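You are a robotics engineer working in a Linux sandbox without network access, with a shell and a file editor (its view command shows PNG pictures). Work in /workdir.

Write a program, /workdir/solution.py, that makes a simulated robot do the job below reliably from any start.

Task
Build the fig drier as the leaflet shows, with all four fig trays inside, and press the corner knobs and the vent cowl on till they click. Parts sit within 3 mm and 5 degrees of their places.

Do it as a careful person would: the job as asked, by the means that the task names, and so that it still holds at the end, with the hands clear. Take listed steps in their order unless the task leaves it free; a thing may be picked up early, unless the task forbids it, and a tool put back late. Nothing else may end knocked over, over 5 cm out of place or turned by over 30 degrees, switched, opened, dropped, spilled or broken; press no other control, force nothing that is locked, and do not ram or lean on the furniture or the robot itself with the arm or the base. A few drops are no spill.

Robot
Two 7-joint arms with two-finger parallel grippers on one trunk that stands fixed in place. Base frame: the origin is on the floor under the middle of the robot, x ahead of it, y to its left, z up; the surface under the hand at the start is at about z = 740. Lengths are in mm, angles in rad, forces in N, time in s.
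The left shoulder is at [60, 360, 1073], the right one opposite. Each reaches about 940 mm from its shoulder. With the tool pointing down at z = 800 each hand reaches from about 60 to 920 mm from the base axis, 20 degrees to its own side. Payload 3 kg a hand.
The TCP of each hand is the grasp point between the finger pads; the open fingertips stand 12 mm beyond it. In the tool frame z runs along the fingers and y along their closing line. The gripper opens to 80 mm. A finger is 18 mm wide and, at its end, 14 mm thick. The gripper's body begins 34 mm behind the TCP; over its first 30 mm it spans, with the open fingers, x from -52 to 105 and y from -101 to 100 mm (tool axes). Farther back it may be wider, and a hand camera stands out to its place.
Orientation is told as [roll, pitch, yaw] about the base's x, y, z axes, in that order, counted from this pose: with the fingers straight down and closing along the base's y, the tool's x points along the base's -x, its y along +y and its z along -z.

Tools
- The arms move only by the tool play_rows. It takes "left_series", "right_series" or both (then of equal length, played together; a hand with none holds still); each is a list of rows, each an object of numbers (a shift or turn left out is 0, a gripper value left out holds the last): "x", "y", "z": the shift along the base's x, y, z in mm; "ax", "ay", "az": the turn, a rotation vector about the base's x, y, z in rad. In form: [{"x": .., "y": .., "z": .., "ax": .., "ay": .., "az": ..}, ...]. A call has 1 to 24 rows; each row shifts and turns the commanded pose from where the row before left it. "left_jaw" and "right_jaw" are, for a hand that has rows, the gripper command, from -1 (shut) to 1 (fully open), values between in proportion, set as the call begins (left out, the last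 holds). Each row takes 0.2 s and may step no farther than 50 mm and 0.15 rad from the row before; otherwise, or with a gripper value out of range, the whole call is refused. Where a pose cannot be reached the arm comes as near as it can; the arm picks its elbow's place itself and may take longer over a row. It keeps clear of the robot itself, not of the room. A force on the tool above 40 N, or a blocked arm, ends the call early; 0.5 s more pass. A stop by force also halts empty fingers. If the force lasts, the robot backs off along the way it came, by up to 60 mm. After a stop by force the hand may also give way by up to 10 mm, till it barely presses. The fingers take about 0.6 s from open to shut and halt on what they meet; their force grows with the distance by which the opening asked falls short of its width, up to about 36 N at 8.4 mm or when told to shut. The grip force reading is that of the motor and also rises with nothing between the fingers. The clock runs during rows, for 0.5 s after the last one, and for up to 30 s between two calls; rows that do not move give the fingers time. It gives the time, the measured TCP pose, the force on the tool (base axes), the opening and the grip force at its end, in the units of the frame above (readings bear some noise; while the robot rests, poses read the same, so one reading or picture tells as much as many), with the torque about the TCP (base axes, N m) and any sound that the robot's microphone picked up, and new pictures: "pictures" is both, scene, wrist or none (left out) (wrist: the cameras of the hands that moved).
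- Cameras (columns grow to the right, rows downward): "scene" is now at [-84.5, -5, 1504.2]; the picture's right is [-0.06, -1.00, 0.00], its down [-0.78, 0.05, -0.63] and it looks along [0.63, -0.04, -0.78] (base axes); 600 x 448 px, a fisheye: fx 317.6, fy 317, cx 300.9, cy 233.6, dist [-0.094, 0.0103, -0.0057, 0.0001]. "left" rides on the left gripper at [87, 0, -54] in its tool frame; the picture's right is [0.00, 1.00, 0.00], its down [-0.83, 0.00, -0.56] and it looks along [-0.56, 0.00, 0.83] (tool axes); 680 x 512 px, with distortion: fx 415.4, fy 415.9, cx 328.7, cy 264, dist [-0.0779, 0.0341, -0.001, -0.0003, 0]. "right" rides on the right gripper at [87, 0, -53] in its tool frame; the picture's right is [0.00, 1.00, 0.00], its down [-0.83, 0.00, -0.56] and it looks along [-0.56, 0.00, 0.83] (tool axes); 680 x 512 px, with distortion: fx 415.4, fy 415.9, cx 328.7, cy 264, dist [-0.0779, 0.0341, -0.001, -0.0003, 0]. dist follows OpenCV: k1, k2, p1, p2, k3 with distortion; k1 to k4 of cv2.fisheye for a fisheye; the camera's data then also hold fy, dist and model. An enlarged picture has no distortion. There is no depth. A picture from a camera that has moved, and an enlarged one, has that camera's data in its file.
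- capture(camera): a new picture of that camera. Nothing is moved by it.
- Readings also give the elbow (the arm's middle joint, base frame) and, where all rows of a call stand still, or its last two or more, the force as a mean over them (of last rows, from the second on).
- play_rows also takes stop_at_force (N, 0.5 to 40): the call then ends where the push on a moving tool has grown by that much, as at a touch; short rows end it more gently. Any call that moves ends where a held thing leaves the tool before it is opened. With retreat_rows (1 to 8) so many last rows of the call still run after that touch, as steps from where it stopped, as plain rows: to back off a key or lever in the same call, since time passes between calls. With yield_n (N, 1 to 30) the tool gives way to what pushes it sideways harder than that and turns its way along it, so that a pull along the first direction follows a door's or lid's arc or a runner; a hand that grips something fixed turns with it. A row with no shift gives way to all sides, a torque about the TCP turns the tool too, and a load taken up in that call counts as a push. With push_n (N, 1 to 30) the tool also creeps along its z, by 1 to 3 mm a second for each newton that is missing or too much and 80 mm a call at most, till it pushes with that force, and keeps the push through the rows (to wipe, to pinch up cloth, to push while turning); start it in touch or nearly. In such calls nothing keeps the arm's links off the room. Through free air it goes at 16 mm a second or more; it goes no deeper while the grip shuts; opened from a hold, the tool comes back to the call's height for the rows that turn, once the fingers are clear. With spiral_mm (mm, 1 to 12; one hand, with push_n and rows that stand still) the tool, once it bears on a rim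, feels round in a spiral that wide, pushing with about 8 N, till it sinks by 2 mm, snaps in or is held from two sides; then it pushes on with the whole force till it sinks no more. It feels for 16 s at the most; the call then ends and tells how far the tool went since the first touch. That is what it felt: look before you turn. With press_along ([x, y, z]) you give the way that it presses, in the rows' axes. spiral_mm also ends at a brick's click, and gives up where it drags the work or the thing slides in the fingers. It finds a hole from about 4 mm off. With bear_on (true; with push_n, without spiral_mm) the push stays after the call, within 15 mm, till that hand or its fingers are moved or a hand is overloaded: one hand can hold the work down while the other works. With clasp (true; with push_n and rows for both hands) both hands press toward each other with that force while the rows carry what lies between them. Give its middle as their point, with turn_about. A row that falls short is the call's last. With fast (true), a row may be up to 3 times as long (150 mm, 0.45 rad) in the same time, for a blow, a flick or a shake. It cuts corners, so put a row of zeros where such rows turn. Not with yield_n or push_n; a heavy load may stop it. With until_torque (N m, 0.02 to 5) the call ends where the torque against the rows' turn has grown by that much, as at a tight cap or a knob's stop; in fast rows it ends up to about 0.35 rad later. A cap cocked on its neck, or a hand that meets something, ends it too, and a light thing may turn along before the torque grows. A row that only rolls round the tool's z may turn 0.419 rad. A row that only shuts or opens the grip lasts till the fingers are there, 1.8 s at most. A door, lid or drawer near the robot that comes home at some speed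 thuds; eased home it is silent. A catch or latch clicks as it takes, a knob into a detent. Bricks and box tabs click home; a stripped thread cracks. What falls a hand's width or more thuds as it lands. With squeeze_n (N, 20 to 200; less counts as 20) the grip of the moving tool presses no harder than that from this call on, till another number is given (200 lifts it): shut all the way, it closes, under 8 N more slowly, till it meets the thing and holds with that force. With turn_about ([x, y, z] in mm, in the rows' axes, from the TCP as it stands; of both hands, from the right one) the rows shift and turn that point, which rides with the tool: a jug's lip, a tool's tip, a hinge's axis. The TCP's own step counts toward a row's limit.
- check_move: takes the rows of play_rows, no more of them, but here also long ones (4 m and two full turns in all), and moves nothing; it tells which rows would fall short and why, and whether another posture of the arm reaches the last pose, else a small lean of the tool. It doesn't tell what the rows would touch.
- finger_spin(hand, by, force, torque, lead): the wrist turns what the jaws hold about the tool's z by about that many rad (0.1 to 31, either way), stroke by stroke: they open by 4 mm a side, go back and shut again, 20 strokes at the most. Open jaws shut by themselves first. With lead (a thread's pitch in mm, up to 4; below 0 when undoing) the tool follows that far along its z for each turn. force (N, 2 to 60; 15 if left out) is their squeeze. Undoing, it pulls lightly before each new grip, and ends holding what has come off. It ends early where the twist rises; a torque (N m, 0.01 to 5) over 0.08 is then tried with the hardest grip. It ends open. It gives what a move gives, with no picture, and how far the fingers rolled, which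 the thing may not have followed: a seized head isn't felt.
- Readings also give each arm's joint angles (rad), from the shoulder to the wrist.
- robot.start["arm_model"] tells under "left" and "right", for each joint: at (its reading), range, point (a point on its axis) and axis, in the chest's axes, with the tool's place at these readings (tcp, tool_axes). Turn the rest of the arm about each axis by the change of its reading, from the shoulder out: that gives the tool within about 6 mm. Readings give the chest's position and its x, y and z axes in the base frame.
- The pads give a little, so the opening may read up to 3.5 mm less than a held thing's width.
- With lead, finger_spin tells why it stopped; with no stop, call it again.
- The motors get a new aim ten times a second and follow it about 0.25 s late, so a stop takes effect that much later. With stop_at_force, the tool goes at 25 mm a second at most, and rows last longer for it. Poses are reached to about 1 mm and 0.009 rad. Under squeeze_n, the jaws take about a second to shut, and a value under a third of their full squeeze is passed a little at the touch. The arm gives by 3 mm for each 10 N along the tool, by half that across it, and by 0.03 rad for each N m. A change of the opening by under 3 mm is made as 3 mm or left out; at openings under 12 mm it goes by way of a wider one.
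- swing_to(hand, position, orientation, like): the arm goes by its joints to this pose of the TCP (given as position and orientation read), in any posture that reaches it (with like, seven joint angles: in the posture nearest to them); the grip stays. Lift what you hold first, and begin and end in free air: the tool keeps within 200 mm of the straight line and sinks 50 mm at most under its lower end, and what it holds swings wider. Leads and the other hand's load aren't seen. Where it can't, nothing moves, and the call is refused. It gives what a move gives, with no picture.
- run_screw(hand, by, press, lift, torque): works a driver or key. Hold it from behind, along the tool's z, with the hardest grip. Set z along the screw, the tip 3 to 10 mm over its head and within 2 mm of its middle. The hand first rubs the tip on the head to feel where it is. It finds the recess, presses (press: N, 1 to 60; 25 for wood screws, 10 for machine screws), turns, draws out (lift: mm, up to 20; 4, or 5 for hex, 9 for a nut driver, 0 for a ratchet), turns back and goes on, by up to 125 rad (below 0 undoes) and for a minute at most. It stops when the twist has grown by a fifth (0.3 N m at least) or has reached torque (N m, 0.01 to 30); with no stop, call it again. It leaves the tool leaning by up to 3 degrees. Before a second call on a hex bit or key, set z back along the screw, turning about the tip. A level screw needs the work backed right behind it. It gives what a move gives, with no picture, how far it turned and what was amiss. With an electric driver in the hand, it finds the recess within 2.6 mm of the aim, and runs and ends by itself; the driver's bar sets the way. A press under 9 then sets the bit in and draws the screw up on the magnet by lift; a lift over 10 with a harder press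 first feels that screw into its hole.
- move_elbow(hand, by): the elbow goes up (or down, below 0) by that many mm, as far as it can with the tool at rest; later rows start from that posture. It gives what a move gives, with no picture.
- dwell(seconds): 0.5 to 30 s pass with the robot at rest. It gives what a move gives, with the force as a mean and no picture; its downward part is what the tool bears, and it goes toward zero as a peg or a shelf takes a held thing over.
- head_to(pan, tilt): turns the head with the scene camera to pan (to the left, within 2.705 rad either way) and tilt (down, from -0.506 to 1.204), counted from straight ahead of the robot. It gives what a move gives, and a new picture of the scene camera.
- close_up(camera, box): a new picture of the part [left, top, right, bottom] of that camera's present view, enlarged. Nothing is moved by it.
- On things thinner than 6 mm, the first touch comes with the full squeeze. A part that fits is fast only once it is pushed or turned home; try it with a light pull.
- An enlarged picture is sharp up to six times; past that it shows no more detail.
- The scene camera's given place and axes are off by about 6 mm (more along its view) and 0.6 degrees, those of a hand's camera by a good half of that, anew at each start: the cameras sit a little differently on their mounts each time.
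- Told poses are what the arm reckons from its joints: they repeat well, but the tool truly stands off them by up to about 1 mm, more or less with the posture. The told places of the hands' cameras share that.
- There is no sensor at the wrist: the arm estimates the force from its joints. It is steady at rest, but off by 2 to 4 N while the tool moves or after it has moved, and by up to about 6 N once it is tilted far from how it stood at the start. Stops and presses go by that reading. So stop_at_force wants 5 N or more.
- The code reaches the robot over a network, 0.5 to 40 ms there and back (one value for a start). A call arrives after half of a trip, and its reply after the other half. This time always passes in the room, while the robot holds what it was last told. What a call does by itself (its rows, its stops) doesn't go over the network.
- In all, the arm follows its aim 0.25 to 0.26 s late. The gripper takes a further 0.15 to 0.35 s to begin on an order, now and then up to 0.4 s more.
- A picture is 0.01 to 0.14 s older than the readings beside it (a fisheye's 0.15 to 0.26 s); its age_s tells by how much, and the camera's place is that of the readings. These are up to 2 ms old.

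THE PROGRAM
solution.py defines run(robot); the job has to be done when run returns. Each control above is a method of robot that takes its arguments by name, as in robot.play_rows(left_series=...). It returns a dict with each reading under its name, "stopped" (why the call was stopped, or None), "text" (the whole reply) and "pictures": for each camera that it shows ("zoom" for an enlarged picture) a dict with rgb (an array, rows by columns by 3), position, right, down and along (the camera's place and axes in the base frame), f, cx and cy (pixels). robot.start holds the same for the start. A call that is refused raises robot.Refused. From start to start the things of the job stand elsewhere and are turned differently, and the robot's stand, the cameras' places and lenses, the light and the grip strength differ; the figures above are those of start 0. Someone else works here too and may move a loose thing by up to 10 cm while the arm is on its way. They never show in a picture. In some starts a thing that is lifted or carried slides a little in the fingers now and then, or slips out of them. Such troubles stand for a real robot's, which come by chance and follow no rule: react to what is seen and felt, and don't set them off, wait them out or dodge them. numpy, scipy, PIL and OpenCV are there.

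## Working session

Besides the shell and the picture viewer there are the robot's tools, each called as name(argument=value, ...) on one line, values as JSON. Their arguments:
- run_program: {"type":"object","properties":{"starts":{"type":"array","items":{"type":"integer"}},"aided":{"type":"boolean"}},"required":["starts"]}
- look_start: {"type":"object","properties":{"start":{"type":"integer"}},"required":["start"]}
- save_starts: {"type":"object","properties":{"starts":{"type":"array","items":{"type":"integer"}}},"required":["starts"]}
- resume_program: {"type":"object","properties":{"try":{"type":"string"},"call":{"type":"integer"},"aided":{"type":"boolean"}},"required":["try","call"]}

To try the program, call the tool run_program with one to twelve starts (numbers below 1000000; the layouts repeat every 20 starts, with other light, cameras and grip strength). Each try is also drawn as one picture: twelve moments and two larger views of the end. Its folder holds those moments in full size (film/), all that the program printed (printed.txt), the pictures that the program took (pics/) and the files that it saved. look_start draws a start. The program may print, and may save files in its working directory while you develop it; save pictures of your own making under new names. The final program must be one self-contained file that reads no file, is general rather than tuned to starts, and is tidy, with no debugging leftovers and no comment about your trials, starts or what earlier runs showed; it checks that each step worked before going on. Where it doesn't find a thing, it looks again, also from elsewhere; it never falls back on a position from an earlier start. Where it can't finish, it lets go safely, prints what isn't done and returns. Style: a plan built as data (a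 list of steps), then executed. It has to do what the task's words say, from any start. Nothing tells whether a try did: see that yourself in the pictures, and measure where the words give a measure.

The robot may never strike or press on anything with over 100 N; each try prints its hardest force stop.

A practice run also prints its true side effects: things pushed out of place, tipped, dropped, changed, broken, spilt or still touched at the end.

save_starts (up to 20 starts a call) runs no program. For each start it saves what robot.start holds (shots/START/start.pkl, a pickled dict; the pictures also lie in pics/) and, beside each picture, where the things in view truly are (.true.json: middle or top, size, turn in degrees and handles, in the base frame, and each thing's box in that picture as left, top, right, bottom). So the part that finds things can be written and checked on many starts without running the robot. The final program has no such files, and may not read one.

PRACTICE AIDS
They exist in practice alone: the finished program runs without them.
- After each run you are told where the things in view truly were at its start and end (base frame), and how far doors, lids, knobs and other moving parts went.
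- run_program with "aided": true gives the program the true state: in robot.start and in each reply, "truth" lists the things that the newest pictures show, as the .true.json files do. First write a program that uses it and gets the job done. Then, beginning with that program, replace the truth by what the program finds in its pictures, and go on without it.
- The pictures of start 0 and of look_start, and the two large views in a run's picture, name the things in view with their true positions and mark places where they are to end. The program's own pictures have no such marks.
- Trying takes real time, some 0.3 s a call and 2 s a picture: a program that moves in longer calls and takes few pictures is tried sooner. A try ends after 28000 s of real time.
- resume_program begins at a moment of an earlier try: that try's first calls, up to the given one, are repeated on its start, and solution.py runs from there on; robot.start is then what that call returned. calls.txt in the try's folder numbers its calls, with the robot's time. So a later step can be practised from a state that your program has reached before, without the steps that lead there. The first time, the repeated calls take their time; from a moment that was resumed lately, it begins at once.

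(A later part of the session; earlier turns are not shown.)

```bash
cd /workdir; cat src/40_finding.py src/50_kinds.py
```

```text
# ---------------------------------------------------------------- finding parts by their colours


def ramp(value, low, high):
    return np.clip((value - low) / (high - low), 0, 1).astype(np.float32)


def chroma(image, floor):
    """Red over green, green over blue and the brightness, as logarithms."""
    logs = np.log(image + floor)
    return np.dstack([logs[..., 0] - logs[..., 1], logs[..., 1] - logs[..., 2], logs[..., 1]])


def disc(size):
    return cv2.getStructuringElement(cv2.MORPH_ELLIPSE, (size, size))


def tones(image):
    """For each pixel, how much it has each of the parts' colours, judged against the table's grey."""
    sample = image[::4, ::4].reshape(-1, 3)
    sample = sample[sample[:, 1] > 0.37 * np.percentile(sample[:, 1], 95)]
    casts, grey = chroma(sample, 6.0)[0, :, :2], np.full(3, 150.0)
    for width in (0.3, 0.15, 0.1):
        near = (np.abs(casts - chroma(grey, 6.0)[0, 0, :2]) < width).all(1)
        if near.sum() > 50:
            grey = np.median(sample[near], 0)
    red, yellow, light = np.moveaxis(chroma(image / grey, 0.08), 2, 0)
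    warm = ramp(red + 0.25 * yellow, 0.1, 0.22) * ramp(red, 0.02, 0.1) * ramp(light, -1.8, -1.3)
    maps = {"red": ramp(red, 0.33, 0.48), "warm": warm, "green": ramp(-red, 0.1, 0.22),
            "wood": warm * ramp(-red, -0.6, -0.45), "brown": ramp(red, 0.12, 0.22) * ramp(-light, 0.05, 0.25),
            "dark": ramp(-light, 0.2, 0.7) * (1 - warm), "light": ramp(light, -0.4, -0.1) * (1 - warm),
            "table": ramp(light, -0.6, -0.3) * ramp(-light, -0.32, -0.18) * (1 - warm)}
    rims = ramp(cv2.morphologyEx(np.float32(light), cv2.MORPH_GRADIENT, disc(5)), 0.08, 0.16)
    filled = cv2.morphologyEx(np.maximum(rims, 1 - maps["table"]), cv2.MORPH_CLOSE, disc(35))
    maps["metal"] = cv2.morphologyEx(filled * (1 - warm), cv2.MORPH_OPEN, disc(13))  # it may mirror the table's grey
    return {**maps, **{"not " + name: 1 - value for name, value in maps.items()}}


def spread_out(z, *points):
    return [(x, y, z) for point in points for x, y in set(both(*point))]


# Colours that a part shows, and where. The first entry holds however the part is turned.
# Round parts have their x toward the camera.
BASE_MARKS = [("dark", circle(36, 18, 6)), ("wood", spread_out(18, (70, 0), (0, 62), (100, 0), (0, 82))),
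              ("dark", spread_out(18, (54, 46))), ("wood", spread_out(18, (102, 50), (60, 84), (102, 84))),
              ("not wood", spread_out(18, (56, 25), (25, 48)))]
ROOF_MARKS = [("red", circle(55, 8, 6)), ("red", spread_out(8, (94, 77), (94, 30), (40, 77))),
              ("not red", circle(15, 24, 6)), ("not red", spread_out(8, (114, 50), (60, 97)))]
TRAY_MARKS = [("red", circle(6, 15, 4)), ("red", spread_out(15, (42, 0), (42, 34))),
              ("not red", spread_out(15, (0, 34), (21, 17), (21, 40))),
              ("red", spread_out(15, (36, 34), (48, 34), (42, 28), (42, 40)))]
RACK_MARKS = [("not light", circle(12, 100, 4)), ("green", spread_out(144, (25, 0))),
              ("green", spread_out(144, (25, 40), (25, 72))), ("wood", spread_out(163, (80, 0), (80, 40), (80, 74))),
              ("green", [point for z in (40, 80, 120) for point in spread_out(z, (25, 75))]),
              ("not light", spread_out(18, (100, 84), (50, 84), (0, 84)))]
KNOB_MARKS = [("brown", [(0, 0, 10)]), ("brown", [(0, 7, 10), (0, -7, 10), (8, 0, 6), (-3, 0, 17)]),
              ("not warm", [(0, 18, 10), (0, -18, 10), (22, 0, 0), (-20, 0, 20)]),
              ("not warm", [(14, 15, 2), (14, -15, 2), (-14, 15, 18), (-14, -15, 18)]),
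              ("table", circle(34, 8))]
COWL_MARKS = [("dark", [(17, y, 15) for y in (-8, -4, 0, 4, 8)]), ("light", circle(12, 30, 6)),
              ("table", [(0, 32, 10), (0, -32, 10), (30, 0, 0), (20, 24, 0), (20, -24, 0), (-32, 0, 26)]),
              ("not dark", [(17, y, 15) for y in (-34, -28, 28, 34)]), ("not warm", circle(26, 12))]
LEAST_LIKENESS = 0.15


def likeness(views, marks, spots):
    """How well the views show these marks at each spot (x, y, z, yaw); unseen marks count half."""
    score = np.ones(len(spots))
    for tone, points in marks:
        alive = np.flatnonzero(score > 0.1)
        x, y, z = np.array(points, float).T
        cos, sin = np.cos(spots[alive, 3:]), np.sin(spots[alive, 3:])
        places = spots[alive, None, :3] + np.dstack([cos * x - sin * y, sin * x + cos * y, z + 0 * cos])
        total, seen = np.full(places.shape[:2], 0.005), np.full(places.shape[:2], 0.01)
        for view in views:
            pixels = view.pixels(places)
            inside = view.inside(pixels)
            total[inside] += view.tones[tone][tuple(pixels[inside].round().astype(int).T[::-1])]
            seen += inside
        score[alive] *= (total / seen).mean(1)
    return score * (score > 0.1)


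def search(views, kind, low, high, z, cell=3.0):
    """Poses between two corners at which the views show a kind's colours, each with its score."""
    x, y = (grid.ravel() for grid in np.mgrid[low[0]:high[0]:cell, low[1]:high[1]:cell])
    eye = views[0].pose[:3, 3]
    spots = np.c_[x, y, z + 0 * x, np.arctan2(eye[1] - y, eye[0] - x)]
    spots = spots[np.any([view.inside(view.pixels(spots[:, :3])) for view in views], axis=0)]
    spots = spots[likeness(views, kind.marks[:1], spots) > 0.4]
    if not kind.round:
        spots = np.c_[np.repeat(spots[:, :3], 36, 0), np.tile(turns(36) / 2, len(spots))]
    score = np.concatenate([likeness(views, kind.marks, some) for some in np.array_split(spots, 1 + len(spots) // 50000)])
    found = []
    while len(found) < 12 and score.max(initial=0) > LEAST_LIKENESS:
        best = spots[score.argmax()]
        offsets = np.c_[spots[:, :3] - best[:3], wrapped(spots[:, 3] - best[3], math.pi)]
        distance = np.linalg.norm(offsets[:, :2], axis=1)
        weight = np.maximum(score - 0.8 * score.max(), 0) * (distance < 15) * (np.abs(offsets[:, 3]) < 0.3)
        found.append((at(*(best + weight @ offsets / weight.sum())), float(score.max())))
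        score = score * (distance > kind.spacing)
    return found


# ---------------------------------------------------------------- finding a fallen part, however it lies

CELL = 4.0


def line(start, end, count):
    return list(np.linspace(start, end, count))


def ball(radius, z):
    ways = np.array([way for way in itertools.product((-1, 0, 1), repeat=3) if any(way)])
    return list(radius * ways / np.linalg.norm(ways, axis=1, keepdims=True) + (0, 0, z))


# Colours that fill a part's body, and where.
FRAME_CORE = [("wood", line((2, 68, -8), (2, 68, 152), 12) + line((2, -68, -8), (2, -68, 152), 12)
               + line((0, -48, 135), (0, 48, 135), 7)
               + [point for top in RUNNER_TOPS for point in line((9, -44, top - 2), (9, 44, top - 2), 5)]),
              ("not wood", [(2, y, z) for y in (100, -100) for z in (20, 70, 120)] + [(2, 0, -15), (2, 0, 160)])]
SCREEN_CORE = [("green", [point for y in (70.5, -70.5) for point in line((0, y, 6), (0, y, 134), 10)]
                + [point for z in (6.5, 133.5) for point in line((0, -57, z), (0, 57, z), 9)])]
TRAY_CORE = [("wood", spread_out(10, (66.5, 0), (66.5, 28), (66.5, 57), (0, 57), (22, 57), (44, 57))),
             ("red", [(x, y, 13) for x, y in FIGS])]
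KNOB_CORE = [("brown", ball(6, 10)), ("not brown", ball(24, 10))]
COWL_CORE = [("metal", ball(9, 19)), ("not metal", ball(36, 19))]


def evidence(views, blockers, names, low, high):
    """For each of these colours, a grid between two corners of how well all the views show it in each cell."""
    grid = np.mgrid[tuple(map(slice, low, high, [CELL] * 3))].astype(np.float32)
    points = grid.reshape(3, -1).T
    sums, seen = {name: np.zeros(len(points)) for name in names}, np.zeros(len(points))
    for view in views:
        columns, rows = np.mgrid[1:view.size[0]:3, 1:view.size[1]:3]
        rays = np.c_[(np.c_[columns.ravel(), rows.ravel()] - view.centre) / view.focal, np.ones(rows.size)]
        known = view.depth(blockers, moved(view.pose, rays), 1.0).reshape(rows.shape)
        pixels = view.pixels(points)
        shown = np.flatnonzero(view.inside(pixels))
        column, row = pixels[shown].round().astype(int).T
        behind = known[column // 3, row // 3] - moved(inverse(view.pose), points[shown])[:, 2]
        for name, total in sums.items():
            value = view.tones[name][row, column] * np.where(np.isfinite(behind), 0.6, 1.0)
            total[shown] += (behind > 0) * np.log((value + 0.1) / 0.5)
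        seen[shown] += behind > 0
    return {name: ((0.5 * np.exp(total / len(views)) - 0.1) * np.minimum(seen / 2, 1)).reshape(grid.shape[1:])
            for name, total in sums.items()}


class Hunt:
    """Looks between two corners for poses in which a kind's body fills what has its colours in all the views."""

    def __init__(self, views, blockers, kind, low, high):
        self.kind, self.low, self.random = kind, low, np.random.default_rng(0)
        self.grids = evidence(views, blockers, {name.removeprefix("not ") for name, _ in kind.core}, low, high)
        for grid in self.grids.values():
            grid *= self.is_borne(grid.shape, blockers)

    def is_borne(self, counts, blockers):
        """For each cell, whether it is near enough to the table or to a known part for the body to rest on that."""
        tops, size = np.ones(counts[:2]), np.linalg.norm(np.ptp(self.kind.shape.bounds, axis=0)) / CELL
        for shape, pose in blockers:
            cells = np.clip((moved(pose, shape.skin) - self.low) / CELL, 0, np.subtract(counts, 1)).astype(int)
            np.maximum.at(tops, (cells[:, 0], cells[:, 1]), cells[:, 2])
        return np.arange(counts[2]) < ndimage.maximum_filter(tops, round(size))[..., None] + size

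    def jolted(self, poses, shift, turn):
        steps = self.random.normal(size=(2, len(poses), 3))
        poses = poses.copy()
        poses[:, :3, 3] += shift * steps[0]
        poses[:, :3, :3] = Rotation.from_rotvec(turn * steps[1] * (not self.kind.round)).as_matrix() @ poses[:, :3, :3]
        return poses

    def seeds(self, count=40000):
        """Poses of the body's middle, turned at random, that have one of its points in a likely cell."""
        name, points = self.kind.core[0]
        grid, choice = self.grids[name], self.random.choice
        poses = choice([at(yaw=yaw) @ flip for yaw in turns(24) for flip in self.kind.flips], count)
        poses = self.jolted(poses, 0.0, self.random.uniform(0, 1, (count, 1)) ** 2)
        weights = grid.ravel() ** 4 + 1e-9
        cells = np.transpose(np.unravel_index(choice(grid.size, count, p=weights / weights.sum()), grid.shape))
        offsets = poses[:, :3, :3] @ (choice(points, count) - self.kind.middle)[..., None]
        poses[:, :3, 3] = self.low + CELL * cells - offsets[..., 0]
        return poses

    def merits(self, grids, poses):
        product = 1.0
        for name, points in self.kind.core:
            places = poses[:, :3, :3] @ (points - self.kind.middle).T + poses[:, :3, 3:] - self.low[:, None]
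            values = ndimage.map_coordinates(grids[name.removeprefix("not ")], places.swapaxes(0, 1) / CELL, order=1)
            product = product * (1 - values if name.startswith("not ") else values).mean(1)
        return product

    def climb(self, poses, blur, most):
        """Improves the best few poses, in different places, step by step."""
        grids = {name: ndimage.gaussian_filter(grid, blur) for name, grid in self.grids.items()}
        merits = self.merits(grids, poses)
        order = np.argsort(-merits)
        keep = order[np.sort(np.unique(poses[order, :3, 3] // (CELL * blur), axis=0, return_index=True)[1])[:most]]
        poses, merits = poses[keep], merits[keep]
        for size in np.geomspace(5 * blur, blur, 60):
            trials = self.jolted(poses, size, size / 80)
            gains = self.merits(grids, trials) - merits
            poses, merits = np.where(gains[:, None, None] > 0, trials, poses), merits + np.maximum(gains, 0)
        return poses, merits

    def guesses(self, count):
        """The likeliest poses, each in another place."""
        poses = self.seeds()
        for blur, most in ((1.5, 800), (1.0, 200), (0.5, 60)):
            poses, merits = self.climb(poses, blur, most)
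        for _ in range(count):
            if merits.max() > LEAST_LIKENESS:
                best = poses[merits.argmax()]
                merits = merits * (np.linalg.norm(poses[:, :3, 3] - best[:3, 3], axis=1) > 30)
                yield best @ at(*-self.kind.middle)


# ---------------------------------------------------------------- the parts of the kit

CLEAR_SIGHT = 0.42


@dataclass(eq=False)
class Grip:
    """A way to hold a part."""
    pose: np.ndarray          # the hand's, in the part's frame
    width: float              # between the fingers
    opening: int              # of the fingers as they come to it
    seats: bool = False       # whether the part can be built in from it
    pinch: bool = False       # whether just the fingertips get hold
    rough: np.ndarray = None  # how the part lay, if it is only to be set down like that elsewhere
    cost: float = 0.0


@dataclass(eq=False)
class Kind:
    """How a kind of part looks, how it is held and how it goes in."""
    name: str
    count: int
    shape: Shape
    marks: list = None                           # its colours, if it stands on the table
    core: list = None                            # and those by which it is found when it has fallen
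    flips: list = field(default_factory=lambda: [IDENTITY])  # turns that leave the latter much the same
    spins: int = 2                               # in how many turns about its z it is just the same
    spacing: float = 150.0                       # how near two of them can lie
    grips: list = field(default_factory=list)
    play: tuple = (3.0, 0.8, 3.0, 0.02, 0.05, 0.01)  # in the fingers, along and about the hand's axes
    entries: list = field(default_factory=list)  # ways into its seat: its poses, counted from the seat
    hover: np.ndarray = field(default_factory=lambda: at(z=12))  # where it waits, counted from the way's start
    last: np.ndarray = field(default_factory=at)  # its pose as it is let go, counted from the seat
    clear_sight: float = CLEAR_SIGHT             # the least agreement in a hand's camera
    least_agreement: float = 0.25                # and in a search
    least_merit: float = 0.1
    room: float = 10.0                           # that it needs beside the drier to be picked up

    def __post_init__(self):
        body = Shape(meshes=hand_shape(80).boxes[6:])
        self.grips = [grip for grip in self.grips if not body.escape(grip.pose, grip.pose[:3, 2], self.shape.skin, 3.0)]

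    @property
    def round(self):
        return self.spins > 4

    @property
    def middle(self):
        return self.shape.bounds.mean(0)

    @property
    def top(self):
        """The middle of the face by which it is pressed down."""
        return UP * self.shape.skin[np.abs(self.shape.skin[:, :2]).max(1) < 20, 2].max()

    def spun(self, pose):
        return [pose @ at(yaw=turn) for turn in turns(self.spins)]

    def flipped(self, pose):
        """Poses about the same middle that are easily taken for this one."""
        centre = pose @ at(*self.middle)
        centre = at(*centre[:3, 3]) if self.round else centre @ inverse(self.flips[0])
        return [centre @ flip @ at(*-self.middle) for flip in self.flips]


def leaning(grips, seating=0.0):
    """The grips, and the same with the hand leaning about the fingers' closing line, which gives more reach."""
    return grips + [Grip(backed(grip.pose, 6 * size) @ pitched(lean), grip.width, grip.opening,
                         seats=size <= seating, cost=grip.cost + 200 * size)
                    for size in (0.1, 0.2, 0.3, 0.4, 0.5) for lean in (size, -size) for grip in grips]


def round_grips(height, reach, width):
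    """Across the axis at this height, from straight above to straight below."""
    return [Grip(backed(at(z=height) @ pitched(lean), reach + min(3.5, 6 * abs(lean))), width, width + 20,
                 seats=abs(lean) < 0.31, cost=200 * abs(lean)) for lean in 0.15 * np.arange(-20, 22)]


def rail_grips(offsets, height, width, seating=0.0):
    """Across the top rail, from its middle toward the camera's end."""
    return leaning([Grip(at(0, side * offset, height, -side * QUARTER), width, width + 22, seats=True, cost=2 * offset)
                    for offset in offsets for side in (1, -1)], seating)


def side_grips(x, y, width):
    """Across the thickness of an upright side."""
    return [Grip(at(x, side * y, z) @ rolled(-side * QUARTER) @ at(yaw=yaw), width, width + 26, cost=100)
            for z in (40, 70) for side in (1, -1) for yaw in (QUARTER, -QUARTER)]


def pinches(face, x, bars):
    """Across bars (y, z, width, whether upright) from the face toward +x or -x, with the fingertips at x."""
    return [Grip(backed(at(x, y, z) @ pitched(face * QUARTER), FINGERTIP) @ at(yaw=turn + QUARTER * (not standing)),
                 width, width + 14, pinch=True, cost=200 + 0.3 * math.hypot(y, z - 70))
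            for y, z, width, standing in bars for turn in (0, math.pi)]


def straight_entry(height, depth):
    return [[at(z=height + 3), at(z=height - depth)]]


def leaning_entry(side):
    """A screen has no chamfer: one corner dips into its groove, then the edge, then the screen is set upright."""
    return [at(side * across, along, FRAME_HEIGHT - depth) @ motion([0, 0, 0, -rake, side * lean, 0]) @ at(-4 * side, -77)
            for across, along, depth, lean, rake in ((2.0, 75.0, -3.0, 0.2, 0.03), (2.0, 75.0, 2.0, 0.2, 0.03),
                                                     (2.0, 78.2, 2.0, 0.2, 0.03), (2.0, 78.2, 2.0, 0.2, 0.0),
                                                     (4.7, 78.0, 2.5, 0.2, 0.0), (4.7, 77.5, 4.5, 0.1, 0.0),
                                                     (4.2, 77.0, 8.0, 0.0, 0.0))]


def toppled(*tilts):
    return [IDENTITY, pitched(math.pi)] + [at(yaw=yaw) @ pitched(tilt) for tilt in tilts for yaw in turns(10)]


FLAT_FLIPS = [pitched(QUARTER) @ rolled(roll) @ at(yaw=yaw) for roll in turns(4) for yaw in turns(2)]
TRAY_GRIPS = leaning([Grip(at(0, 57, 17, yaw), TRAY_WALL, 28, seats=True) for yaw in (0, math.pi)]
                     + [Grip(at(66.5, 17, 17, yaw), TRAY_WALL, 20, cost=150) for yaw in (QUARTER, -QUARTER)])
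FRAME_GRIPS = (rail_grips((20, 40), 136, 16, 0.4) + side_grips(2, 78, 20)
               + pinches(-1, -3.5, [(y, z, 24, True) for y in (68, -68) for z in (30, 70, 110)] + [(0, 135, 14, False)])
               + pinches(1, 13, [(y, z, 38, False) for y in (0, 35, -35) for z in (29, 61, 93)]))
SCREEN_BARS = [(y, z, 13, True) for y in (70.5, -70.5) for z in (30, 70, 110)] \
    + [(y, z, 13, False) for y in (0, 40, -40) for z in (6.5, 133.5)]
SCREEN_GRIPS = rail_grips((0, 15, 30), 140, 8) + side_grips(0, 77, 8) + pinches(1, 1.5, SCREEN_BARS)
ROUND_PLAY = (1.0, 0.8, 1.5, 0.005, 0.03, 0.005)

BASES = Kind("drier base", 1, BASE, BASE_MARKS, BASE_MARKS[:4])
RACKS = Kind("rack", 1, RACK, RACK_MARKS, least_agreement=0.1, least_merit=0.04)
ROOFS = Kind("drier roof", 1, ROOF, ROOF_MARKS, ROOF_MARKS[:2] + ROOF_MARKS[3:], [IDENTITY, at(yaw=QUARTER)],
             grips=leaning([Grip(at(z=22.5, yaw=yaw), 36, 60, seats=True) for yaw in (0, QUARTER)]),
             play=(1.0, 0.8, 2.0, 0.02, 0.05, 0.05), entries=straight_entry(PEG_ABOVE, 6))
TRAYS = Kind("fig tray", 4, TRAY, TRAY_MARKS, TRAY_CORE, [IDENTITY, at(yaw=QUARTER)], spacing=100, grips=TRAY_GRIPS,
             play=(3.0, 0.8, 3.0, 0.05, 0.05, 0.02), entries=[[at(y=152, z=4), at(y=112, z=4)]],
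             hover=at(y=22, z=12), last=at(y=42))
KNOBS = Kind("corner knob", 4, KNOB, KNOB_MARKS, KNOB_CORE, toppled(QUARTER, 2.45), 24, 24, round_grips(10, 5, 22),
             ROUND_PLAY, straight_entry(PEG_ABOVE - ROOF_HEIGHT, 5), clear_sight=0.3, least_merit=0.2, room=55)
COWLS = Kind("vent cowl", 1, COWL, COWL_MARKS, COWL_CORE, toppled(1.2, 2.7), 24, 40, round_grips(25, 3, 42),
             ROUND_PLAY, straight_entry(SPIGOT, 5), clear_sight=0.3, least_merit=0.12, room=45)
FRAMES = Kind("side frame", 2, FRAME, None, FRAME_CORE, FLAT_FLIPS, 1, grips=FRAME_GRIPS,
              entries=straight_entry(PEG_BELOW, 6))
SCREENS = Kind("fly screen", 2, SCREEN, None, SCREEN_CORE, FLAT_FLIPS[:4:2], grips=SCREEN_GRIPS,
               entries=[leaning_entry(1), leaning_entry(-1)])
LARGE, SMALL = (ROOFS, BASES, RACKS, TRAYS), (KNOBS, COWLS)

# Where the parts belong, in the base's frame; its +y is the front.
EAVES = BASE_HEIGHT + FRAME_HEIGHT
NEAR_SEAT, FAR_SEAT = at(-POST_X, 0, BASE_HEIGHT), at(POST_X, 0, BASE_HEIGHT, math.pi)
BACK_SEAT, FRONT_SEAT = (at(0, y, BASE_HEIGHT, QUARTER) for y in (-GROOVE_Y, GROOVE_Y))
TRAY_SEATS = [at(z=BASE_HEIGHT + top) for top in RUNNER_TOPS]
ROOF_SEAT = at(z=EAVES)
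KNOB_SEATS = [at(x, y, EAVES + ROOF_HEIGHT) for x, y in both(POST_X, POST_Y)]
COWL_SEAT = at(z=EAVES + COLLAR_TOP - SPIGOT)


@dataclass(eq=False)
class Part:
    """A part with its last known pose."""
    kind: Kind
    pose: np.ndarray
    holder: "Part" = None     # the rack or the base that it sits in
    seat: np.ndarray = None   # its pose on that holder
    lost: bool = False        # it is no longer at its pose and has to be looked for
    stray: bool = False       # it was lost and may lie any way up
    doubts: int = 0           # how often it was not to be had at its pose
    searches: int = 0         # how often it was looked for in vain
    clicked: bool = False

    def points(self):
        return moved(self.pose, self.kind.shape.skin)

    def note(self, pose):
        """Notes a new pose, turned as like the old one as the part's symmetry allows."""
        turn = yaw_of(inverse(pose) @ self.pose)
        self.pose = pose @ at(yaw=turn if self.kind.round else turn - wrapped(turn, 2 * math.pi / self.kind.spins))
```

```bash
cd /workdir; cat src/60_arm.py src/70_bench.py
```

```text
# ---------------------------------------------------------------- an arm with its hand and camera

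HAND_TO_WRIST, WRIST_OFFSET, ARM_LENGTH = 210.0, 88.0, 719.0
ROLL_MIDDLE, ROLL_RANGE, MOST_TILT = 0.785, 2.65, 1.0
LEAST_TURN = 0.006  # the arm follows neither smaller turns nor shifts of less than a whole millimetre
MOST_ROWS = 24
PLAIN_POSTURE = [0.0, 0.0, 0.0, 2.3, 0.0, 1.0]


class Setback(Exception):
    """Something did not work out; the step may be tried again."""


def row_of(step):
    return dict(zip(("x", "y", "z", "ax", "ay", "az"), map(float, step)))


def rows_through(poses):
    return [row_of([*(after - before)[:3, 3], *step_of(after @ inverse(before))[3:]])
            for before, after in zip(poses, poses[1:])]


class Arm:
    def __init__(self, robot, name, side):
        self.robot, self.name, self.side = robot, name, side
        self.shoulder = np.array([60.0, 360.0 * side, 1073.0])
        self.rest = at(330, 620 * side, 1050)
        self.read(robot.start)
        self.lens = View(robot.start["pictures"][name])
        self.mount = inverse(self.pose) @ self.lens.told
        self.mount_error = self.posture_error = IDENTITY
        self.load = self.grip = self.lie = None  # the held part, the grip on it and its pose in the hand
        self.tries = 0                           # at seating it from that grip
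        self.mate = None
        self.clicked = False

    def read(self, reply):
        self.reply = reply
        self.pose = at(*reply[self.name + "_position"])
        self.pose[:3, :3] = Rotation.from_euler("xyz", reply[self.name + "_orientation"]).as_matrix()
        self.opening = reply[self.name + "_width"]
        self.force = np.array(reply[self.name + "_wrist_force"])

    # What the arm can reach

    def wrist(self, pose):
        flange = moved(pose, (0, 0, HAND_TO_WRIST))
        outward = flange - self.shoulder
        return flange - WRIST_OFFSET * unit(outward - pose[:3, 2] * (outward @ pose[:3, 2]))

    def forearm_gap(self, pose, points):
        """How far the nearest of the points is from the forearm, which bulges to the left at the wrist."""
        wrist = self.wrist(pose)
        along = unit(self.shoulder - wrist)
        gaps = []
        for aside, length, radius in ((0, 380, 58), (78, 60, 52)):
            offsets = points - wrist - aside * unit(np.cross(along, pose[:3, 2]))
            gaps.append(np.linalg.norm(offsets - np.clip(offsets @ along, 0, length)[:, None] * along, axis=1) - radius)
        return float(np.min(gaps, initial=np.inf))

    def slack(self, pose):
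        """How much farther the arm could stretch."""
        return ARM_LENGTH - float(np.linalg.norm(self.wrist(pose) - self.shoulder))

    def easy_yaw(self, pose):
        """The yaw at which the last joint is in the middle of its range."""
        x, y = pose[:2, 3] - self.shoulder[:2]
        return math.atan2(y, x) - self.side * ROLL_MIDDLE

    def roll(self, pose):
        return wrapped(yaw_of(pose) - self.easy_yaw(pose))

    def strain(self, pose):
        """How awkward a pose is: best the hand is upright, faces away from the shoulder and has reach to spare."""
        return 8 * abs(self.roll(pose) - self.side * ROLL_MIDDLE) + 60 * tilt_of(pose) - min(self.slack(pose), 25)

    def reaches(self, pose, spare=6.0):
        tilt = tilt_of(pose)
        return tilt < MOST_TILT and abs(self.roll(pose)) < ROLL_RANGE - 0.6 * tilt and self.slack(pose) > spare

    def within_reach(self, pose):
        for _ in range(3):
            pose = at(*(max(0.0, 3.0 - self.slack(pose)) * unit(self.shoulder[:2] - pose[:2, 3]))) @ pose
        return pose

    # Moving

    def way(self, start, goal, stride, turn=0.14):
        """Evenly spaced poses after start up to goal, turning the way that the last joint allows."""
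        ends = []
        for pose in (start, goal):
            yaw = self.easy_yaw(pose) + self.roll(pose)
            ends.append(np.r_[step_of(pose @ at(yaw=-yaw)), yaw])
        change = ends[1] - ends[0]
        count = math.ceil(max(np.linalg.norm(change[:3]) / stride, (np.linalg.norm(change[3:6]) + abs(change[6])) / turn, 1))
        return [self.within_reach(motion(step) @ at(yaw=step[6])) for step in np.linspace(*ends, count + 1)[1:]]

    def play(self, rows, **options):
        """Plays the rows; returns why they were stopped, if they were."""
        self.posture_error = IDENTITY
        for first in range(0, len(rows), MOST_ROWS):
            self.read(self.robot.play_rows(**{self.name + "_series": rows[first:first + MOST_ROWS]}, **options))
            self.clicked |= any(sound in str(self.reply.get("heard")) for sound in ("snap", "click"))
            for arm in (self, self.mate):
                arm.check_load(self.reply)
            if self.reply["stopped"]:
                return self.reply["stopped"]
        return None

    def check_load(self, reply):
        if self.load and (reply[self.name + "_width"] < min(self.grip.width - 4, 15)
                          or f"({self.name} hand): the held thing left" in str(reply["stopped"])):
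            self.read(reply)
            self.load.lost = True
            raise Setback(f"the {self.let_go().kind.name} slipped out of the fingers")

    def move(self, *goals, start=None, stride=40.0, **options):
        """Goes through the goals, or, given a start, makes the steps that would lead from there through them."""
        poses = [self.pose if start is None else start]
        for goal in goals:
            poses += self.way(poses[-1], goal, stride)
        return self.play(rows_through(poses), **options)

    def go(self, *goals, stride=40.0):
        """A move through free air."""
        stopped = self.move(*goals, stride=stride)
        if stopped:
            raise Setback(f"the {self.name} arm was {stopped}")

    def lift(self, height, stride=10.0):
        self.go(raised(self.pose, height), stride=stride)

    def feel(self, shift, force=7.0, stride=3.0):
        """A slow shift that ends at a touch; returns whether it did."""
        return bool(self.move(at(*shift) @ self.pose, stride=stride, stop_at_force=force))

    def press(self, force):
        """Presses down step by step, up to this force or a click; returns by how much the aim was lowered."""
        self.clicked, rest, travel = False, self.force[2], 0.0
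        while not self.clicked and self.force[2] - rest < force and travel < 1.5 * force:
            travel += 3.0
            if self.play([{"z": -1.0}] * 3):
                break
        return travel

    def settle(self, goal, point=(0.0, 0.0, 0.0)):
        """Goes to the goal and corrects the pose until a point of the hand is where the goal has it."""
        self.go(goal, stride=20.0)
        for may_turn in (True, True, False, False):
            turn = step_of(goal @ inverse(self.pose))[3:]
            turn *= may_turn * (np.abs(turn) > LEAST_TURN)
            lever = moved(motion([0, 0, 0, *turn]), self.pose[:3, :3] @ point)
            shift = np.round(0.85 * (moved(goal, point) - self.pose[:3, 3] - lever))
            if not (turn.any() or shift.any()):
                return
            self.play([row_of([*shift, *turn])])

    def raise_elbow(self):
        """Brings an elbow that has sunk to one side back up, so that the forearm comes down from above."""
        sideways = unit(np.cross(UP, self.wrist(self.pose) - self.shoulder))
        if abs((self.reply[self.name + "_elbow"] - self.shoulder) @ sideways) > 120:
            self.read(self.robot.move_elbow(hand=self.name, by=200))

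    def untwist(self):
        """Swings the arm, far from everything, back into its plain posture if its upper arm has twisted."""
        joints = list(self.reply[self.name + "_joint angles"])
        if abs(joints[2]) > 0.8:
            try:
                self.read(self.robot.swing_to(hand=self.name, position=self.reply[self.name + "_position"],
                                              orientation=self.reply[self.name + "_orientation"],
                                              like=PLAIN_POSTURE + joints[6:]))
            except self.robot.Refused:
                self.raise_elbow()

    def set_jaws(self, opening):
        if abs(opening - self.opening) > 2:
            self.play([{"x": 0.0}] * 2, **{self.name + "_jaw": opening / 40.0 - 1.0})

    def held(self):
        """The pose of the part in the hand."""
        return self.pose @ self.lie

    def let_go(self):
        part, self.load = self.load, None
        part.pose = self.held()
        self.set_jaws(self.grip.opening)
        return part

    def body(self):
        return hand_shape(round(self.opening))

    # Looking

    def looking_at(self, point, distance, yaw, pitch=0.0):
        """The hand's pose that has a point before its camera, well below the fingers in the picture."""
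        turned = at(yaw=yaw) @ pitched(pitch)
        return at(*(point - moved(turned @ self.mount, distance * np.array([0.0, -0.17, 0.985])))) @ turned

    def look(self, points):
        """An enlarged picture of these points."""
        error = self.mount_error @ self.posture_error
        self.lens.pose = self.pose @ self.mount @ error
        picture = self.robot.close_up(camera=self.name, box=self.lens.box_around(points))["pictures"]["zoom"]
        return View(picture, error, [(Shape(meshes=self.body().boxes[:6]), self.pose), (self.mate.body(), self.mate.pose)])


# ---------------------------------------------------------------- the table and what is on it

TABLE_Z = 740.0
AREA = np.array([[505.0, -720.0], [940.0, 720.0]])  # where parts may lie; behind it stands the leaflet
EMPTY_HEIGHT, LOAD_HEIGHT, BERTH = 220.0, 45.0, 25.0  # over the table, and from what stands on it


def around(pose, radius, height=0.0):
    return moved(upright(pose), circle(radius, 0.0, 12) + circle(radius, height, 12))


def surroundings(shape, pose, margin):
    """The corners of a box that holds the shape with a margin."""
    return moved(pose, list(itertools.product(*(shape.bounds + [[-margin], [margin]]).T)))


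class Bench:
    """Knows where the parts are and moves the hands among them."""

    def __init__(self, robot):
        self.robot = robot
        self.arms = self.right, self.left = Arm(robot, "right", -1), Arm(robot, "left", 1)
        self.right.mate, self.left.mate = self.left, self.right
        self.parts = []
        self.table_z = TABLE_Z
        self.building = False

    def all_of(self, kind):
        return [part for part in self.parts if part.kind is kind]

    @property
    def base(self):
        return self.all_of(BASES)[0]

    def standing(self, *but):
        return [part for part in self.parts if part not in (*but, self.left.load, self.right.load)]

    def nearer_arm(self, part):
        return max(self.arms, key=lambda arm: arm.slack(part.pose))

    def is_on_table(self, part):
        return part.kind.marks and abs(part.pose[2, 3] - self.table_z) < 4 and tilt_of(part.pose) < 0.06

    def assembly(self, holder):
        """The base or the rack with all that sits in it. Trays lie too loosely to be measured by."""
        members = [(part.kind.shape, part.seat) for part in self.parts if part.holder is holder]
        return Shape.joined([(holder.kind.shape, IDENTITY)] + [member for member in members if member[0] is not TRAY],
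                            [member for member in members if member[0] is TRAY])

    def put_at(self, holder, pose):
        holder.pose = pose
        for part in self.parts:
            if part.holder is holder:
                part.note(pose @ part.seat)

    def obstacles(self, *but):
        return np.vstack([np.zeros((0, 3))] + [part.points() for part in self.standing(*but)])

    def is_clear(self, arm, pose, opening, points, margin=3.0):
        """Whether the hand can come down to just before a pose, and from there along its fingers into it."""
        hand = hand_shape(opening)
        if hand.lowest(pose) < self.table_z:
            return False
        points = points[np.abs(points - pose[:3, 3]).max(1) < 450]
        return not (arm.forearm_gap(pose, points) < margin + 2 or hand.escape(backed(pose, 35), UP, points, margin)
                    or hand.escape(backed(pose, margin - 0.5), pose[:3, 2], points, margin))

    def can_go(self, *moves):
        """Whether the joints allow some (arm, pose), one after the other; if a hand leans much, the robot is asked."""
        if all(tilt_of(goal) < 0.55 for _, goal in moves):
            return True
        poses = {arm: [arm.pose] for arm in self.arms}
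        for arm, goal in moves:
            way = arm.way(arm.pose, backed(goal, 80), 300.0, 0.8) + [goal]
            poses[arm] += way
            poses[arm.mate] += poses[arm.mate][-1:] * len(way)
        return "fall short" not in self.robot.check_move(**{arm.name + "_series": rows_through(poses[arm])
                                                            for arm in self.arms})["text"]

    def headroom(self, bodies, height):
        """How far some (shape, pose) have to rise to be this high over the table and over all that stands on it."""
        points = self.obstacles()
        points = points[points[:, 2] > self.table_z + height - BERTH]
        return max(max(self.table_z + height - shape.lowest(pose), shape.escape(pose, UP, points, BERTH))
                   for shape, pose in bodies)

    def overhead(self, arm, pose):
        """The pose straight above this one in which the hand, and its load, keep clear of everything."""
        load = [(arm.load.kind.shape, pose @ arm.lie)] if arm.load else []
        return raised(pose, self.headroom([(arm.body(), pose), *load], LOAD_HEIGHT if load else EMPTY_HEIGHT))

    def cross(self, arm, goal):
        """Up, across and down to the goal. A load is carried no higher than it has to be."""
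        level = min(arm.pose[2, 3], goal[2, 3])
        poses = [raised(pose, level - pose[2, 3]) for pose in (arm.pose, *arm.way(arm.pose, goal, 38.0))]
        heights = ndimage.maximum_filter1d([self.overhead(arm, pose)[2, 3] for pose in poses], 3)
        if arm.load:
            heights[[0, -1]] = np.maximum(heights[[0, -1]], (arm.pose[2, 3], goal[2, 3]))
        else:
            heights = np.maximum(heights, np.linspace(arm.pose[2, 3], goal[2, 3], len(poses)))
        heights = np.minimum(np.maximum.accumulate(heights), np.maximum.accumulate(heights[::-1])[::-1])
        arm.go(*(raised(pose, height - level) for pose, height in zip(poses, heights)))
        arm.raise_elbow()
        if arm.pose[2, 3] > goal[2, 3] + 2:
            arm.go(goal)

    def post(self, arm):
        """The pose from which an idle hand watches the drier."""
        return arm.looking_at(moved(self.base.pose, (0, 0, 150)), 520, -1.0 * arm.side, -0.45)

    def withdraw(self, arm, place):
        if misfit_of(arm.pose, place)[0] > 40:
            self.cross(arm, place)
            arm.untwist()

    def travel(self, arm, goal):
        """Goes to the goal, the other hand having withdrawn."""
        mate = arm.mate
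        watches = self.building and mate.side * (self.post(mate)[1, 3] - goal[1, 3]) > 120
        self.withdraw(mate, self.post(mate) if watches else mate.rest)
        if apart(arm.pose, goal) < 30 and misfit_of(arm.pose, goal)[1] < 0.15:
            arm.go(goal)
        else:
            self.cross(arm, goal)

    def park(self):
        for arm in sorted(self.arms, key=lambda arm: -arm.side * arm.pose[1, 3]):
            self.withdraw(arm, arm.rest)
```

```bash
cd /workdir; cat src/72_scout.py
```

```text
# ---------------------------------------------------------------- looking

# How far off a pose may be, along and about its own axes.
ON_A_PLANE = (6.0, 6.0, 0.7, 0.002, 0.002, 0.06)
IN_THE_RACK = (3.0, 3.0, 1.0, 0.005, 0.02, 0.02)
ON_RUNNERS = (1.0, 3.0, 0.3, 0.003, 0.003, 0.01)
LOOSELY_SEATED = (3.0, 3.0, 3.0, 0.02, 0.02, 0.02)
MOVED = (60.0, 60.0, 0.7, 0.002, 0.002, 0.2)
ANYHOW = (8.0, 8.0, 8.0, 0.12, 0.12, 0.12)
DRIER_PLAY = (3.0, 3.0, 0.7, 0.003, 0.003, 0.02)
BETWEEN_THE_ARMS = (1.2, 1.2, 1.2, 0.002, 0.002, 0.003)
MOST_SEARCHES = 3


class Scout(Bench):
    """Finds the parts and measures them."""

    def __init__(self, robot):
        super().__init__(robot)
        self.head_error = IDENTITY

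    # Looking over the table

    def head_views(self):
        self.park()
        lens = View(self.robot.head_to(pan=0.0, tilt=0.8)["pictures"]["scene"], self.head_error)
        boxes = [lens.box_around(around(at(AREA[:, 0].mean(), y, self.table_z), 230, 60)) for y in (440, 0, -440)]
        return [View(self.robot.close_up(camera="scene", box=box)["pictures"]["zoom"], self.head_error)
                for box in boxes]

    @staticmethod
    def is_taken(kind, pose, others):
        """Whether a part of this kind could not stand there for the others."""
        core = moved(pose, circle(0.2 * kind.spacing, 0.0))
        return any(other.kind.shape.gap(moved(inverse(other.pose), core)) < 0 for other in others)

    def candidates(self, views, kind, low, high, others, blockers=()):
        """The places at which the views show a part of this kind on the table, the likeliest first."""
        shape, found = FULL_RACK if kind is RACKS else kind.shape, []
        for guess, alike in search(views, kind, np.maximum(low, AREA[0]), np.minimum(high, AREA[1]), self.table_z):
            if not self.is_taken(kind, guess, others):
                starts = [(0, shift, 0, 0, 0, 0) for shift in (-20, -10, 0, 10, 20)] if kind is RACKS else (None,)
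                pose, agreement = fit(views, shape, guess, ON_A_PLANE, blockers, starts=starts)
                if agreement > kind.least_agreement:
                    found.append((upright(pose), alike * agreement))
        return [pose for pose, merit in sorted(found, key=lambda entry: -entry[1]) if merit > kind.least_merit]

    def enter(self, views, kinds):
        """Notes the parts in the views that are still missing; a small one only if a close look bears it out."""
        for kind in kinds:
            missing = len(self.all_of(kind)) < kind.count
            for pose in self.candidates(views, kind, *AREA, self.parts) if missing else ():
                if len(self.all_of(kind)) < kind.count and not self.is_taken(kind, pose, self.parts):
                    if kind is BASES and pose[1, 1] < pose[0, 1]:
                        pose = pose @ at(yaw=math.pi)  # its front is the opening that faces the left arm
                    self.parts.append(part := Part(kind, pose))
                    if kind.round and not self.visit(self.nearer_arm(part), part):
                        self.parts.remove(part)
                    if kind is RACKS:
                        self.parts += [Part(FRAMES, pose @ seat, part, seat) for seat in FRAMES_IN_RACK]
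                        self.parts += [Part(SCREENS, pose @ seat, part, seat) for seat in SCREENS_IN_RACK]

    def survey(self, views, needed):
        """Finds the parts in the head's views, and with the hands' cameras those needed that do not show there."""
        self.enter(views, needed)
        for arm, y, yaw in ((self.right, -440, 0), (self.right, -200, 0), (self.right, -560, 0.8),
                            (self.left, 0, -0.5), (self.left, 230, 0), (self.left, 480, 0)):
            for x in (700, 500):
                if any(len(self.all_of(kind)) < kind.count for kind in needed):
                    self.travel(arm, at(x, y, 1040, yaw))
                    self.enter([arm.look(around(at(x + 100, y, self.table_z), 400))], needed)
        for kind in needed:
            if not self.all_of(kind):
                raise Setback(f"no {kind.name} was found")
            self.parts += [Part(kind, self.all_of(kind)[0].pose, lost=True) for _ in range(kind.count - len(self.all_of(kind)))]

    def free_area(self, views):
        """The corners of the piece of the table on which things can be set down."""
        pose, agreement = fit(views, TABLE, at(AREA[0, 0] + 5, 0, self.table_z), (10, 100, 0.7, 0.002, 0.002, 0.003),
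                              starts=[(0, y, 0, 0, 0, 0) for y in range(-160, 161, 10)])
        corners = moved(pose, [(8, 635, 0), (8, -635, 0)]) if agreement > 1.4 * CLEAR_SIGHT else np.zeros((0, 3))
        points = np.vstack([self.obstacles(), corners])[:, :2]
        return np.array([points.min(0), np.minimum(points.max(0), AREA[1])])

    # Looking at one part

    def blockers(self, part, pose):
        return [(other.kind.shape, other.pose) for other in self.standing(part)
                if apart(other.pose, pose) < 420 and not other.lost and other.holder is not part]

    def sight(self, arm, part):
        """Measures a part at its last place; returns whether it is still there."""
        kind = part.kind
        spread = ON_A_PLANE if self.is_on_table(part) else IN_THE_RACK if part.holder else LOOSELY_SEATED
        view = arm.look(surroundings(kind.shape, part.pose, 15))
        pose, agreement = fit([view], kind.shape, part.pose, spread, self.blockers(part, part.pose))
        least = CLEAR_SIGHT * (0.6 if part.stray and not self.is_on_table(part) else 1.0)
        shift = np.linalg.norm(moved(pose, kind.middle) - moved(part.pose, kind.middle))
        there = agreement > least and shift < (20 if part.stray and agreement > 1.5 * CLEAR_SIGHT else 7)
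        if there:
            part.note(pose)
        return there

    def visit(self, arm, part, yaw=0.0):
        """Looks for a part from high up, where it is seen even if it has been moved; returns whether it was."""
        kind, spot = part.kind, part.pose[:2, 3]
        if part.holder:
            self.overlook(arm, part.holder, yaw)
            return True
        self.travel(arm, self.overhead(arm, at(*part.pose[:3, 3], yaw) @ at(x=-60)))
        view = arm.look(around(part.pose, np.linalg.norm(kind.shape.bounds[1, :2]) + 120, kind.top[2]))
        others = [other for other in self.standing(part) if apart(other.pose, part.pose) > kind.spacing / 2]
        blockers = self.blockers(part, part.pose)
        poses = self.candidates([view], kind, spot - 125, spot + 125, others, blockers)
        if kind is COWLS:  # from above it may have just the table's colour
            pose, agreement = scan([view], kind.shape, part.pose, MOVED, blockers, count=40000)
            poses = [upright(pose)] if agreement > 1.2 * CLEAR_SIGHT else poses
        if poses:
            part.note(poses[0] if kind.count == 1 else min(poses, key=lambda pose: apart(pose, part.pose)))
        part.lost = not poses
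        return bool(poses)

    def overlook(self, arm, holder, yaw=0.0):
        self.travel(arm, self.overhead(arm, arm.looking_at(moved(holder.pose, 90 * UP), 400, yaw)))
        self.locate(arm, holder)

    def locate(self, arm, holder):
        """Measures the rack or the drier as a whole, even if it has been moved, from elsewhere if need be."""
        shape, guess, mate = self.assembly(holder), upright(holder.pose, self.table_z), arm.mate
        blockers = self.blockers(holder, guess) + ([(mate.load.kind.shape, mate.held())] if mate.load else [])
        for yaw in (None, 1.0, 1.5):
            if yaw:
                self.cross(arm, self.overhead(arm, arm.looking_at(moved(guess, 90 * UP), 520, -yaw * arm.side, -0.3)))
            views = [arm.look(surroundings(shape, guess, 90))]
            guesses = RACKS.spun(guess) if holder.kind is RACKS else [guess]
            guesses += [scan(views, shape, guess, spread, blockers, 40000)[0] for spread in (np.divide(MOVED, 2), MOVED)]
            pose, agreement = best_of(*(method(views, shape, upright(pose, self.table_z), ON_A_PLANE, blockers)
                                        for pose in guesses for method in (fit, scan)))
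            if agreement > CLEAR_SIGHT * (1.0 if apart(pose, guess) < 20 else 1.25) \
                    and views[0].inside(views[0].pixels(moved(pose, shape.bounds.mean(0))), 60):
                return self.put_at(holder, pose)
        raise Setback(f"the {holder.kind.name} is not where it was")

    def sight_load(self, arm, *watchers):
        """Measures how the part lies in the hand; with a watcher's help, even if it has swung."""
        shape, guess = arm.load.kind.shape, arm.held()
        views = [camera.look(surroundings(shape, guess, 25)) for camera in (arm, *watchers)]
        step, traces = adjust([(view, shape, ()) for view in views],
                              lambda step: [arm.pose @ motion(step) @ arm.lie] * len(views), arm.load.kind.play)
        pose, agreement = best_of((arm.pose @ motion(step) @ arm.lie, agreement_of(traces)),
                                  *(scan(views, shape, guess, ANYHOW, count=20000) for _ in watchers))
        if agreement > 0.7 * CLEAR_SIGHT:
            arm.lie = inverse(arm.pose) @ pose

    def measure(self, arm, part):
        """Measures the drier and a part at it together, with both hands' cameras; returns the part's pose on the base."""
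        watcher, kind, shape = arm.mate, part.kind, self.assembly(self.base)
        held, on_base = part is arm.load, inverse(self.base.pose) @ part.pose
        play = kind.play if held else ON_RUNNERS if kind is TRAYS else LOOSELY_SEATED
        guess, lie = (arm.held(), arm.lie) if held else (part.pose, IDENTITY)
        near = arm.look(surroundings(kind.shape, guess, 30))
        far = watcher.look(np.vstack([surroundings(shape, self.base.pose, 0), surroundings(kind.shape, guess, 0)]))

        def bearer(drier):
            return arm.pose if held else drier @ on_base

        def place(unknowns):
            base = upright(self.base.pose, self.table_z)
            drier, skew = base @ motion(unknowns[:6]), base @ motion(unknowns[12:]) @ inverse(base)
            pose = bearer(drier) @ motion(unknowns[6:12]) @ lie
            return drier, pose, skew @ drier, skew @ pose

        def attempt(start):
            drier, pose = place(start)[:2]
            sights = [(view, *seen) for view in (near, far)
                      for seen in ((shape, [(kind.shape, pose)]), (kind.shape, [(shape, drier)]))]
            unknowns, traces = adjust(sights, place, (*DRIER_PLAY, *play, *BETWEEN_THE_ARMS), start=start)
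            return agreement_of(traces[1::2]), agreement_of(traces[::2]), unknowns

        seen, drier_seen, unknowns = attempt(np.zeros(18))
        if drier_seen < 1.25 * CLEAR_SIGHT:
            self.locate(watcher, self.base)
            seen, drier_seen, unknowns = attempt(np.zeros(18))
        for spread in (np.divide(ANYHOW, 2), ANYHOW):
            if seen < 1.5 * kind.clear_sight:
                drier = place(unknowns)[0]
                slid = scan([near, far], kind.shape, bearer(drier) @ lie, spread, [(shape, drier)])[0]
                other = attempt(np.r_[unknowns[:6], step_of(inverse(bearer(drier)) @ slid @ inverse(lie)), unknowns[12:]])
                seen, drier_seen, unknowns = other if other[0] > seen + 0.04 else (seen, drier_seen, unknowns)
        if seen < kind.clear_sight or drier_seen < 0.7 * CLEAR_SIGHT:
            part.lost = not held
            raise Setback(f"the {kind.name} is not seen at the drier")
        drier, pose, skewed, _ = place(unknowns)
        watcher.posture_error = inverse(far.told @ watcher.mount_error) @ drier @ inverse(skewed) @ far.pose
        self.put_at(self.base, drier)
        part.pose = pose
        if held:
            arm.lie = inverse(arm.pose) @ pose
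        return inverse(drier) @ pose

    # Looking for a part that is lost

    def views_around(self, point, radius):
        """Pictures of what lies about a point, from all the sides that the hands can get to."""
        views, yaws = [], [2.8, 1.9, 0.95, 0.0, -0.95, -1.9, -2.8]
        for yaw in yaws if self.right.pose[1, 3] > -self.left.pose[1, 3] else yaws[::-1]:
            poses = {arm: self.overhead(arm, arm.looking_at(point, 380, yaw, -0.2)) for arm in self.arms}
            arm = max(self.arms, key=lambda arm: arm.reaches(poses[arm], -30) * (arm.slack(poses[arm]) + 30))
            if arm.reaches(poses[arm], -30):
                arm.set_jaws(80)
                self.travel(arm, poses[arm])
                views.append(arm.look(ball(radius, 0.0) + point))
        return views

    def may_lie(self, part, pose):
        """Whether a pose is neither in the table, nor at the leaflet, nor that of another such part."""
        middle = moved(pose, part.kind.middle)
        return middle[2] > self.table_z and middle[0] < AREA[1, 0] + 10 \
            and all(np.linalg.norm(middle - moved(other.pose, part.kind.middle)) > 12
                    for other in self.standing(part) if other.kind is part.kind and not other.lost)

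    def inspect(self, part, guess):
        """Looks closely at a place; returns whether the part lies there, about as guessed or turned over."""
        kind, before = part.kind, part.pose
        views = self.views_around(moved(guess, kind.middle), np.linalg.norm(kind.shape.bounds[1] - kind.middle) + 25)
        pose, agreement, blockers = guess, 0.0, self.blockers(part, guess)
        for _ in range(2):
            for start in kind.flipped(pose):
                other, seen = scan(views, kind.shape, start, ANYHOW, blockers)
                sunk = max(0.0, self.table_z - kind.shape.lowest(other) - 1.5)
                pose, agreement = best_of((pose, agreement), (other, seen - 0.02 * sunk))
        if agreement < CLEAR_SIGHT * (1.0 if kind.round or part.searches < 2 else 0.85) or not self.may_lie(part, pose):
            return False
        if kind is SCREENS:  # it is alike either way up, and topples over the edge that it lands on
            pose = min(pose, pose @ at(z=SCREEN_HEIGHT) @ rolled(math.pi),
                       key=lambda pose: apart(pose, before) + pose[2, 3])
        part.note(pose)
        part.holder, part.lost, part.stray, part.doubts, part.searches = None, False, True, 0, 0
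        return True

    def recover(self, part):
        """Finds a lost part, near its last place or else anywhere on the table."""
        last = moved(part.pose, part.kind.middle)[:2]
        elsewhere = [np.array([AREA[:, 0].mean(), y]) for y in (-520, -180, 180, 520)]
        spots = [last, *sorted(elsewhere, key=lambda spot: np.linalg.norm(spot - last))]
        part.searches += 1
        for spot in spots if part.searches <= MOST_SEARCHES else ():
            views = self.views_around(np.r_[spot, self.table_z + 50], 260)
            low, high = np.maximum(spot - 260, AREA[0] - 60), np.minimum(spot + 260, AREA[1] + 60)
            hunt = Hunt(views, self.blockers(part, at(*spot)), part.kind,
                        np.r_[low, self.table_z - CELL], np.r_[high, self.table_z + 310])
            if any(self.may_lie(part, guess) and self.inspect(part, guess) for guess in hunt.guesses(3 * part.searches)):
                return self.park()
        raise Setback(f"a {part.kind.name} is nowhere to be seen")

    def find(self, kind):
        """The parts of a kind that wait to be built in, after looking for all that is lost."""
        for part in self.standing():
            if part.lost:
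                self.recover(part)
        return [part for part in self.standing() if part.kind is kind and part.holder is not self.base]

    # Finding how the cameras truly sit

    def calibrate_hand(self, arm, part):
        """Finds how the hand's camera truly sits, from one part seen from several sides."""
        shape, guess, seen = part.kind.shape, part.pose, []
        for yaw, pitch in ((0, 0), (-1.2, 0), (0, 0.4), (1.57, 0), (2.3, 0.2), (3.0, 0)):
            arm.go(arm.looking_at(guess[:3, 3], 305, -arm.side * yaw, pitch))
            view = arm.look(moved(guess, 1.3 * shape.points))
            pose, _ = fit([view], shape, guess, (10, 10, 3, 0.001, 0.001, 0.03), reaches=(12, 8, 6, 4, 3, 2),
                          starts=[(x, y, 0, 0, 0, 0) for x in (-9, 0, 9) for y in (-9, 0, 9)])
            pose, agreement = fit([view], shape, pose, (5, 5, 5, 0.02, 0.02, 0.02), reaches=(2, *FINE))
            if agreement < part.kind.least_agreement:
                raise Setback(f"the {part.kind.name} was lost from sight")
            seen.append((view.told, inverse(view.pose) @ pose))

        def misfit(unknowns):
            back = inverse(guess @ at(*unknowns[6:]))
            errors = [step_of(back @ told @ motion(unknowns[:6]) @ local) for told, local in seen]
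            return np.r_[(errors / np.array([0.3, 0.3, 0.4, 0.002, 0.002, 0.002])).ravel(),
                         unknowns[:3] / 3, unknowns[3:6] / 0.005]

        result = least_squares(misfit, np.zeros(10), x_scale=[1, 1, 1, 0.01, 0.01, 0.01, 1, 1, 1, 0.01], loss="soft_l1")
        if np.abs(result.fun.reshape(-1, 6)[:, :3]).max() > 8:
            raise Setback(f"the views of the {part.kind.name} do not agree")
        arm.mount_error = motion(result.x[:6])
        part.pose = guess @ at(*result.x[6:])

    def calibrate_head(self, views, known):
        """Finds how the head's camera truly sits, from parts that the hands have measured."""
        pairs = []
        for part in known:
            spot = part.pose[:2, 3]
            for pose in self.candidates(views, part.kind, spot - 40, spot + 40, [])[:1]:
                turn = yaw_of(part.pose) - yaw_of(pose)
                corners = [(x, y, 10) for x, y in both(70, 60)]
                pairs.append((moved(pose @ at(yaw=turn - wrapped(turn, math.pi)), corners), moved(part.pose, corners)))
        if not pairs:
            raise Setback("the head's camera does not show what the hands saw")
        seen, true = (np.vstack(points) for points in zip(*pairs))
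        view = views[1]
        told = view.told

        def rays(camera, points):
            local = moved(inverse(camera), points)
            return local / np.linalg.norm(local, axis=1, keepdims=True)

        def misfit(step):
            camera = told @ motion(step)
            return np.r_[1000 * (rays(camera, true) - rays(view.pose, seen)).ravel(), step[:3] / 6, step[3:] / 0.01]

        step = least_squares(misfit, np.zeros(6), x_scale=[1, 1, 1, 0.001, 0.001, 0.001]).x
        self.head_error = motion(step)
        return [View(view.picture, self.head_error) for view in views]
```

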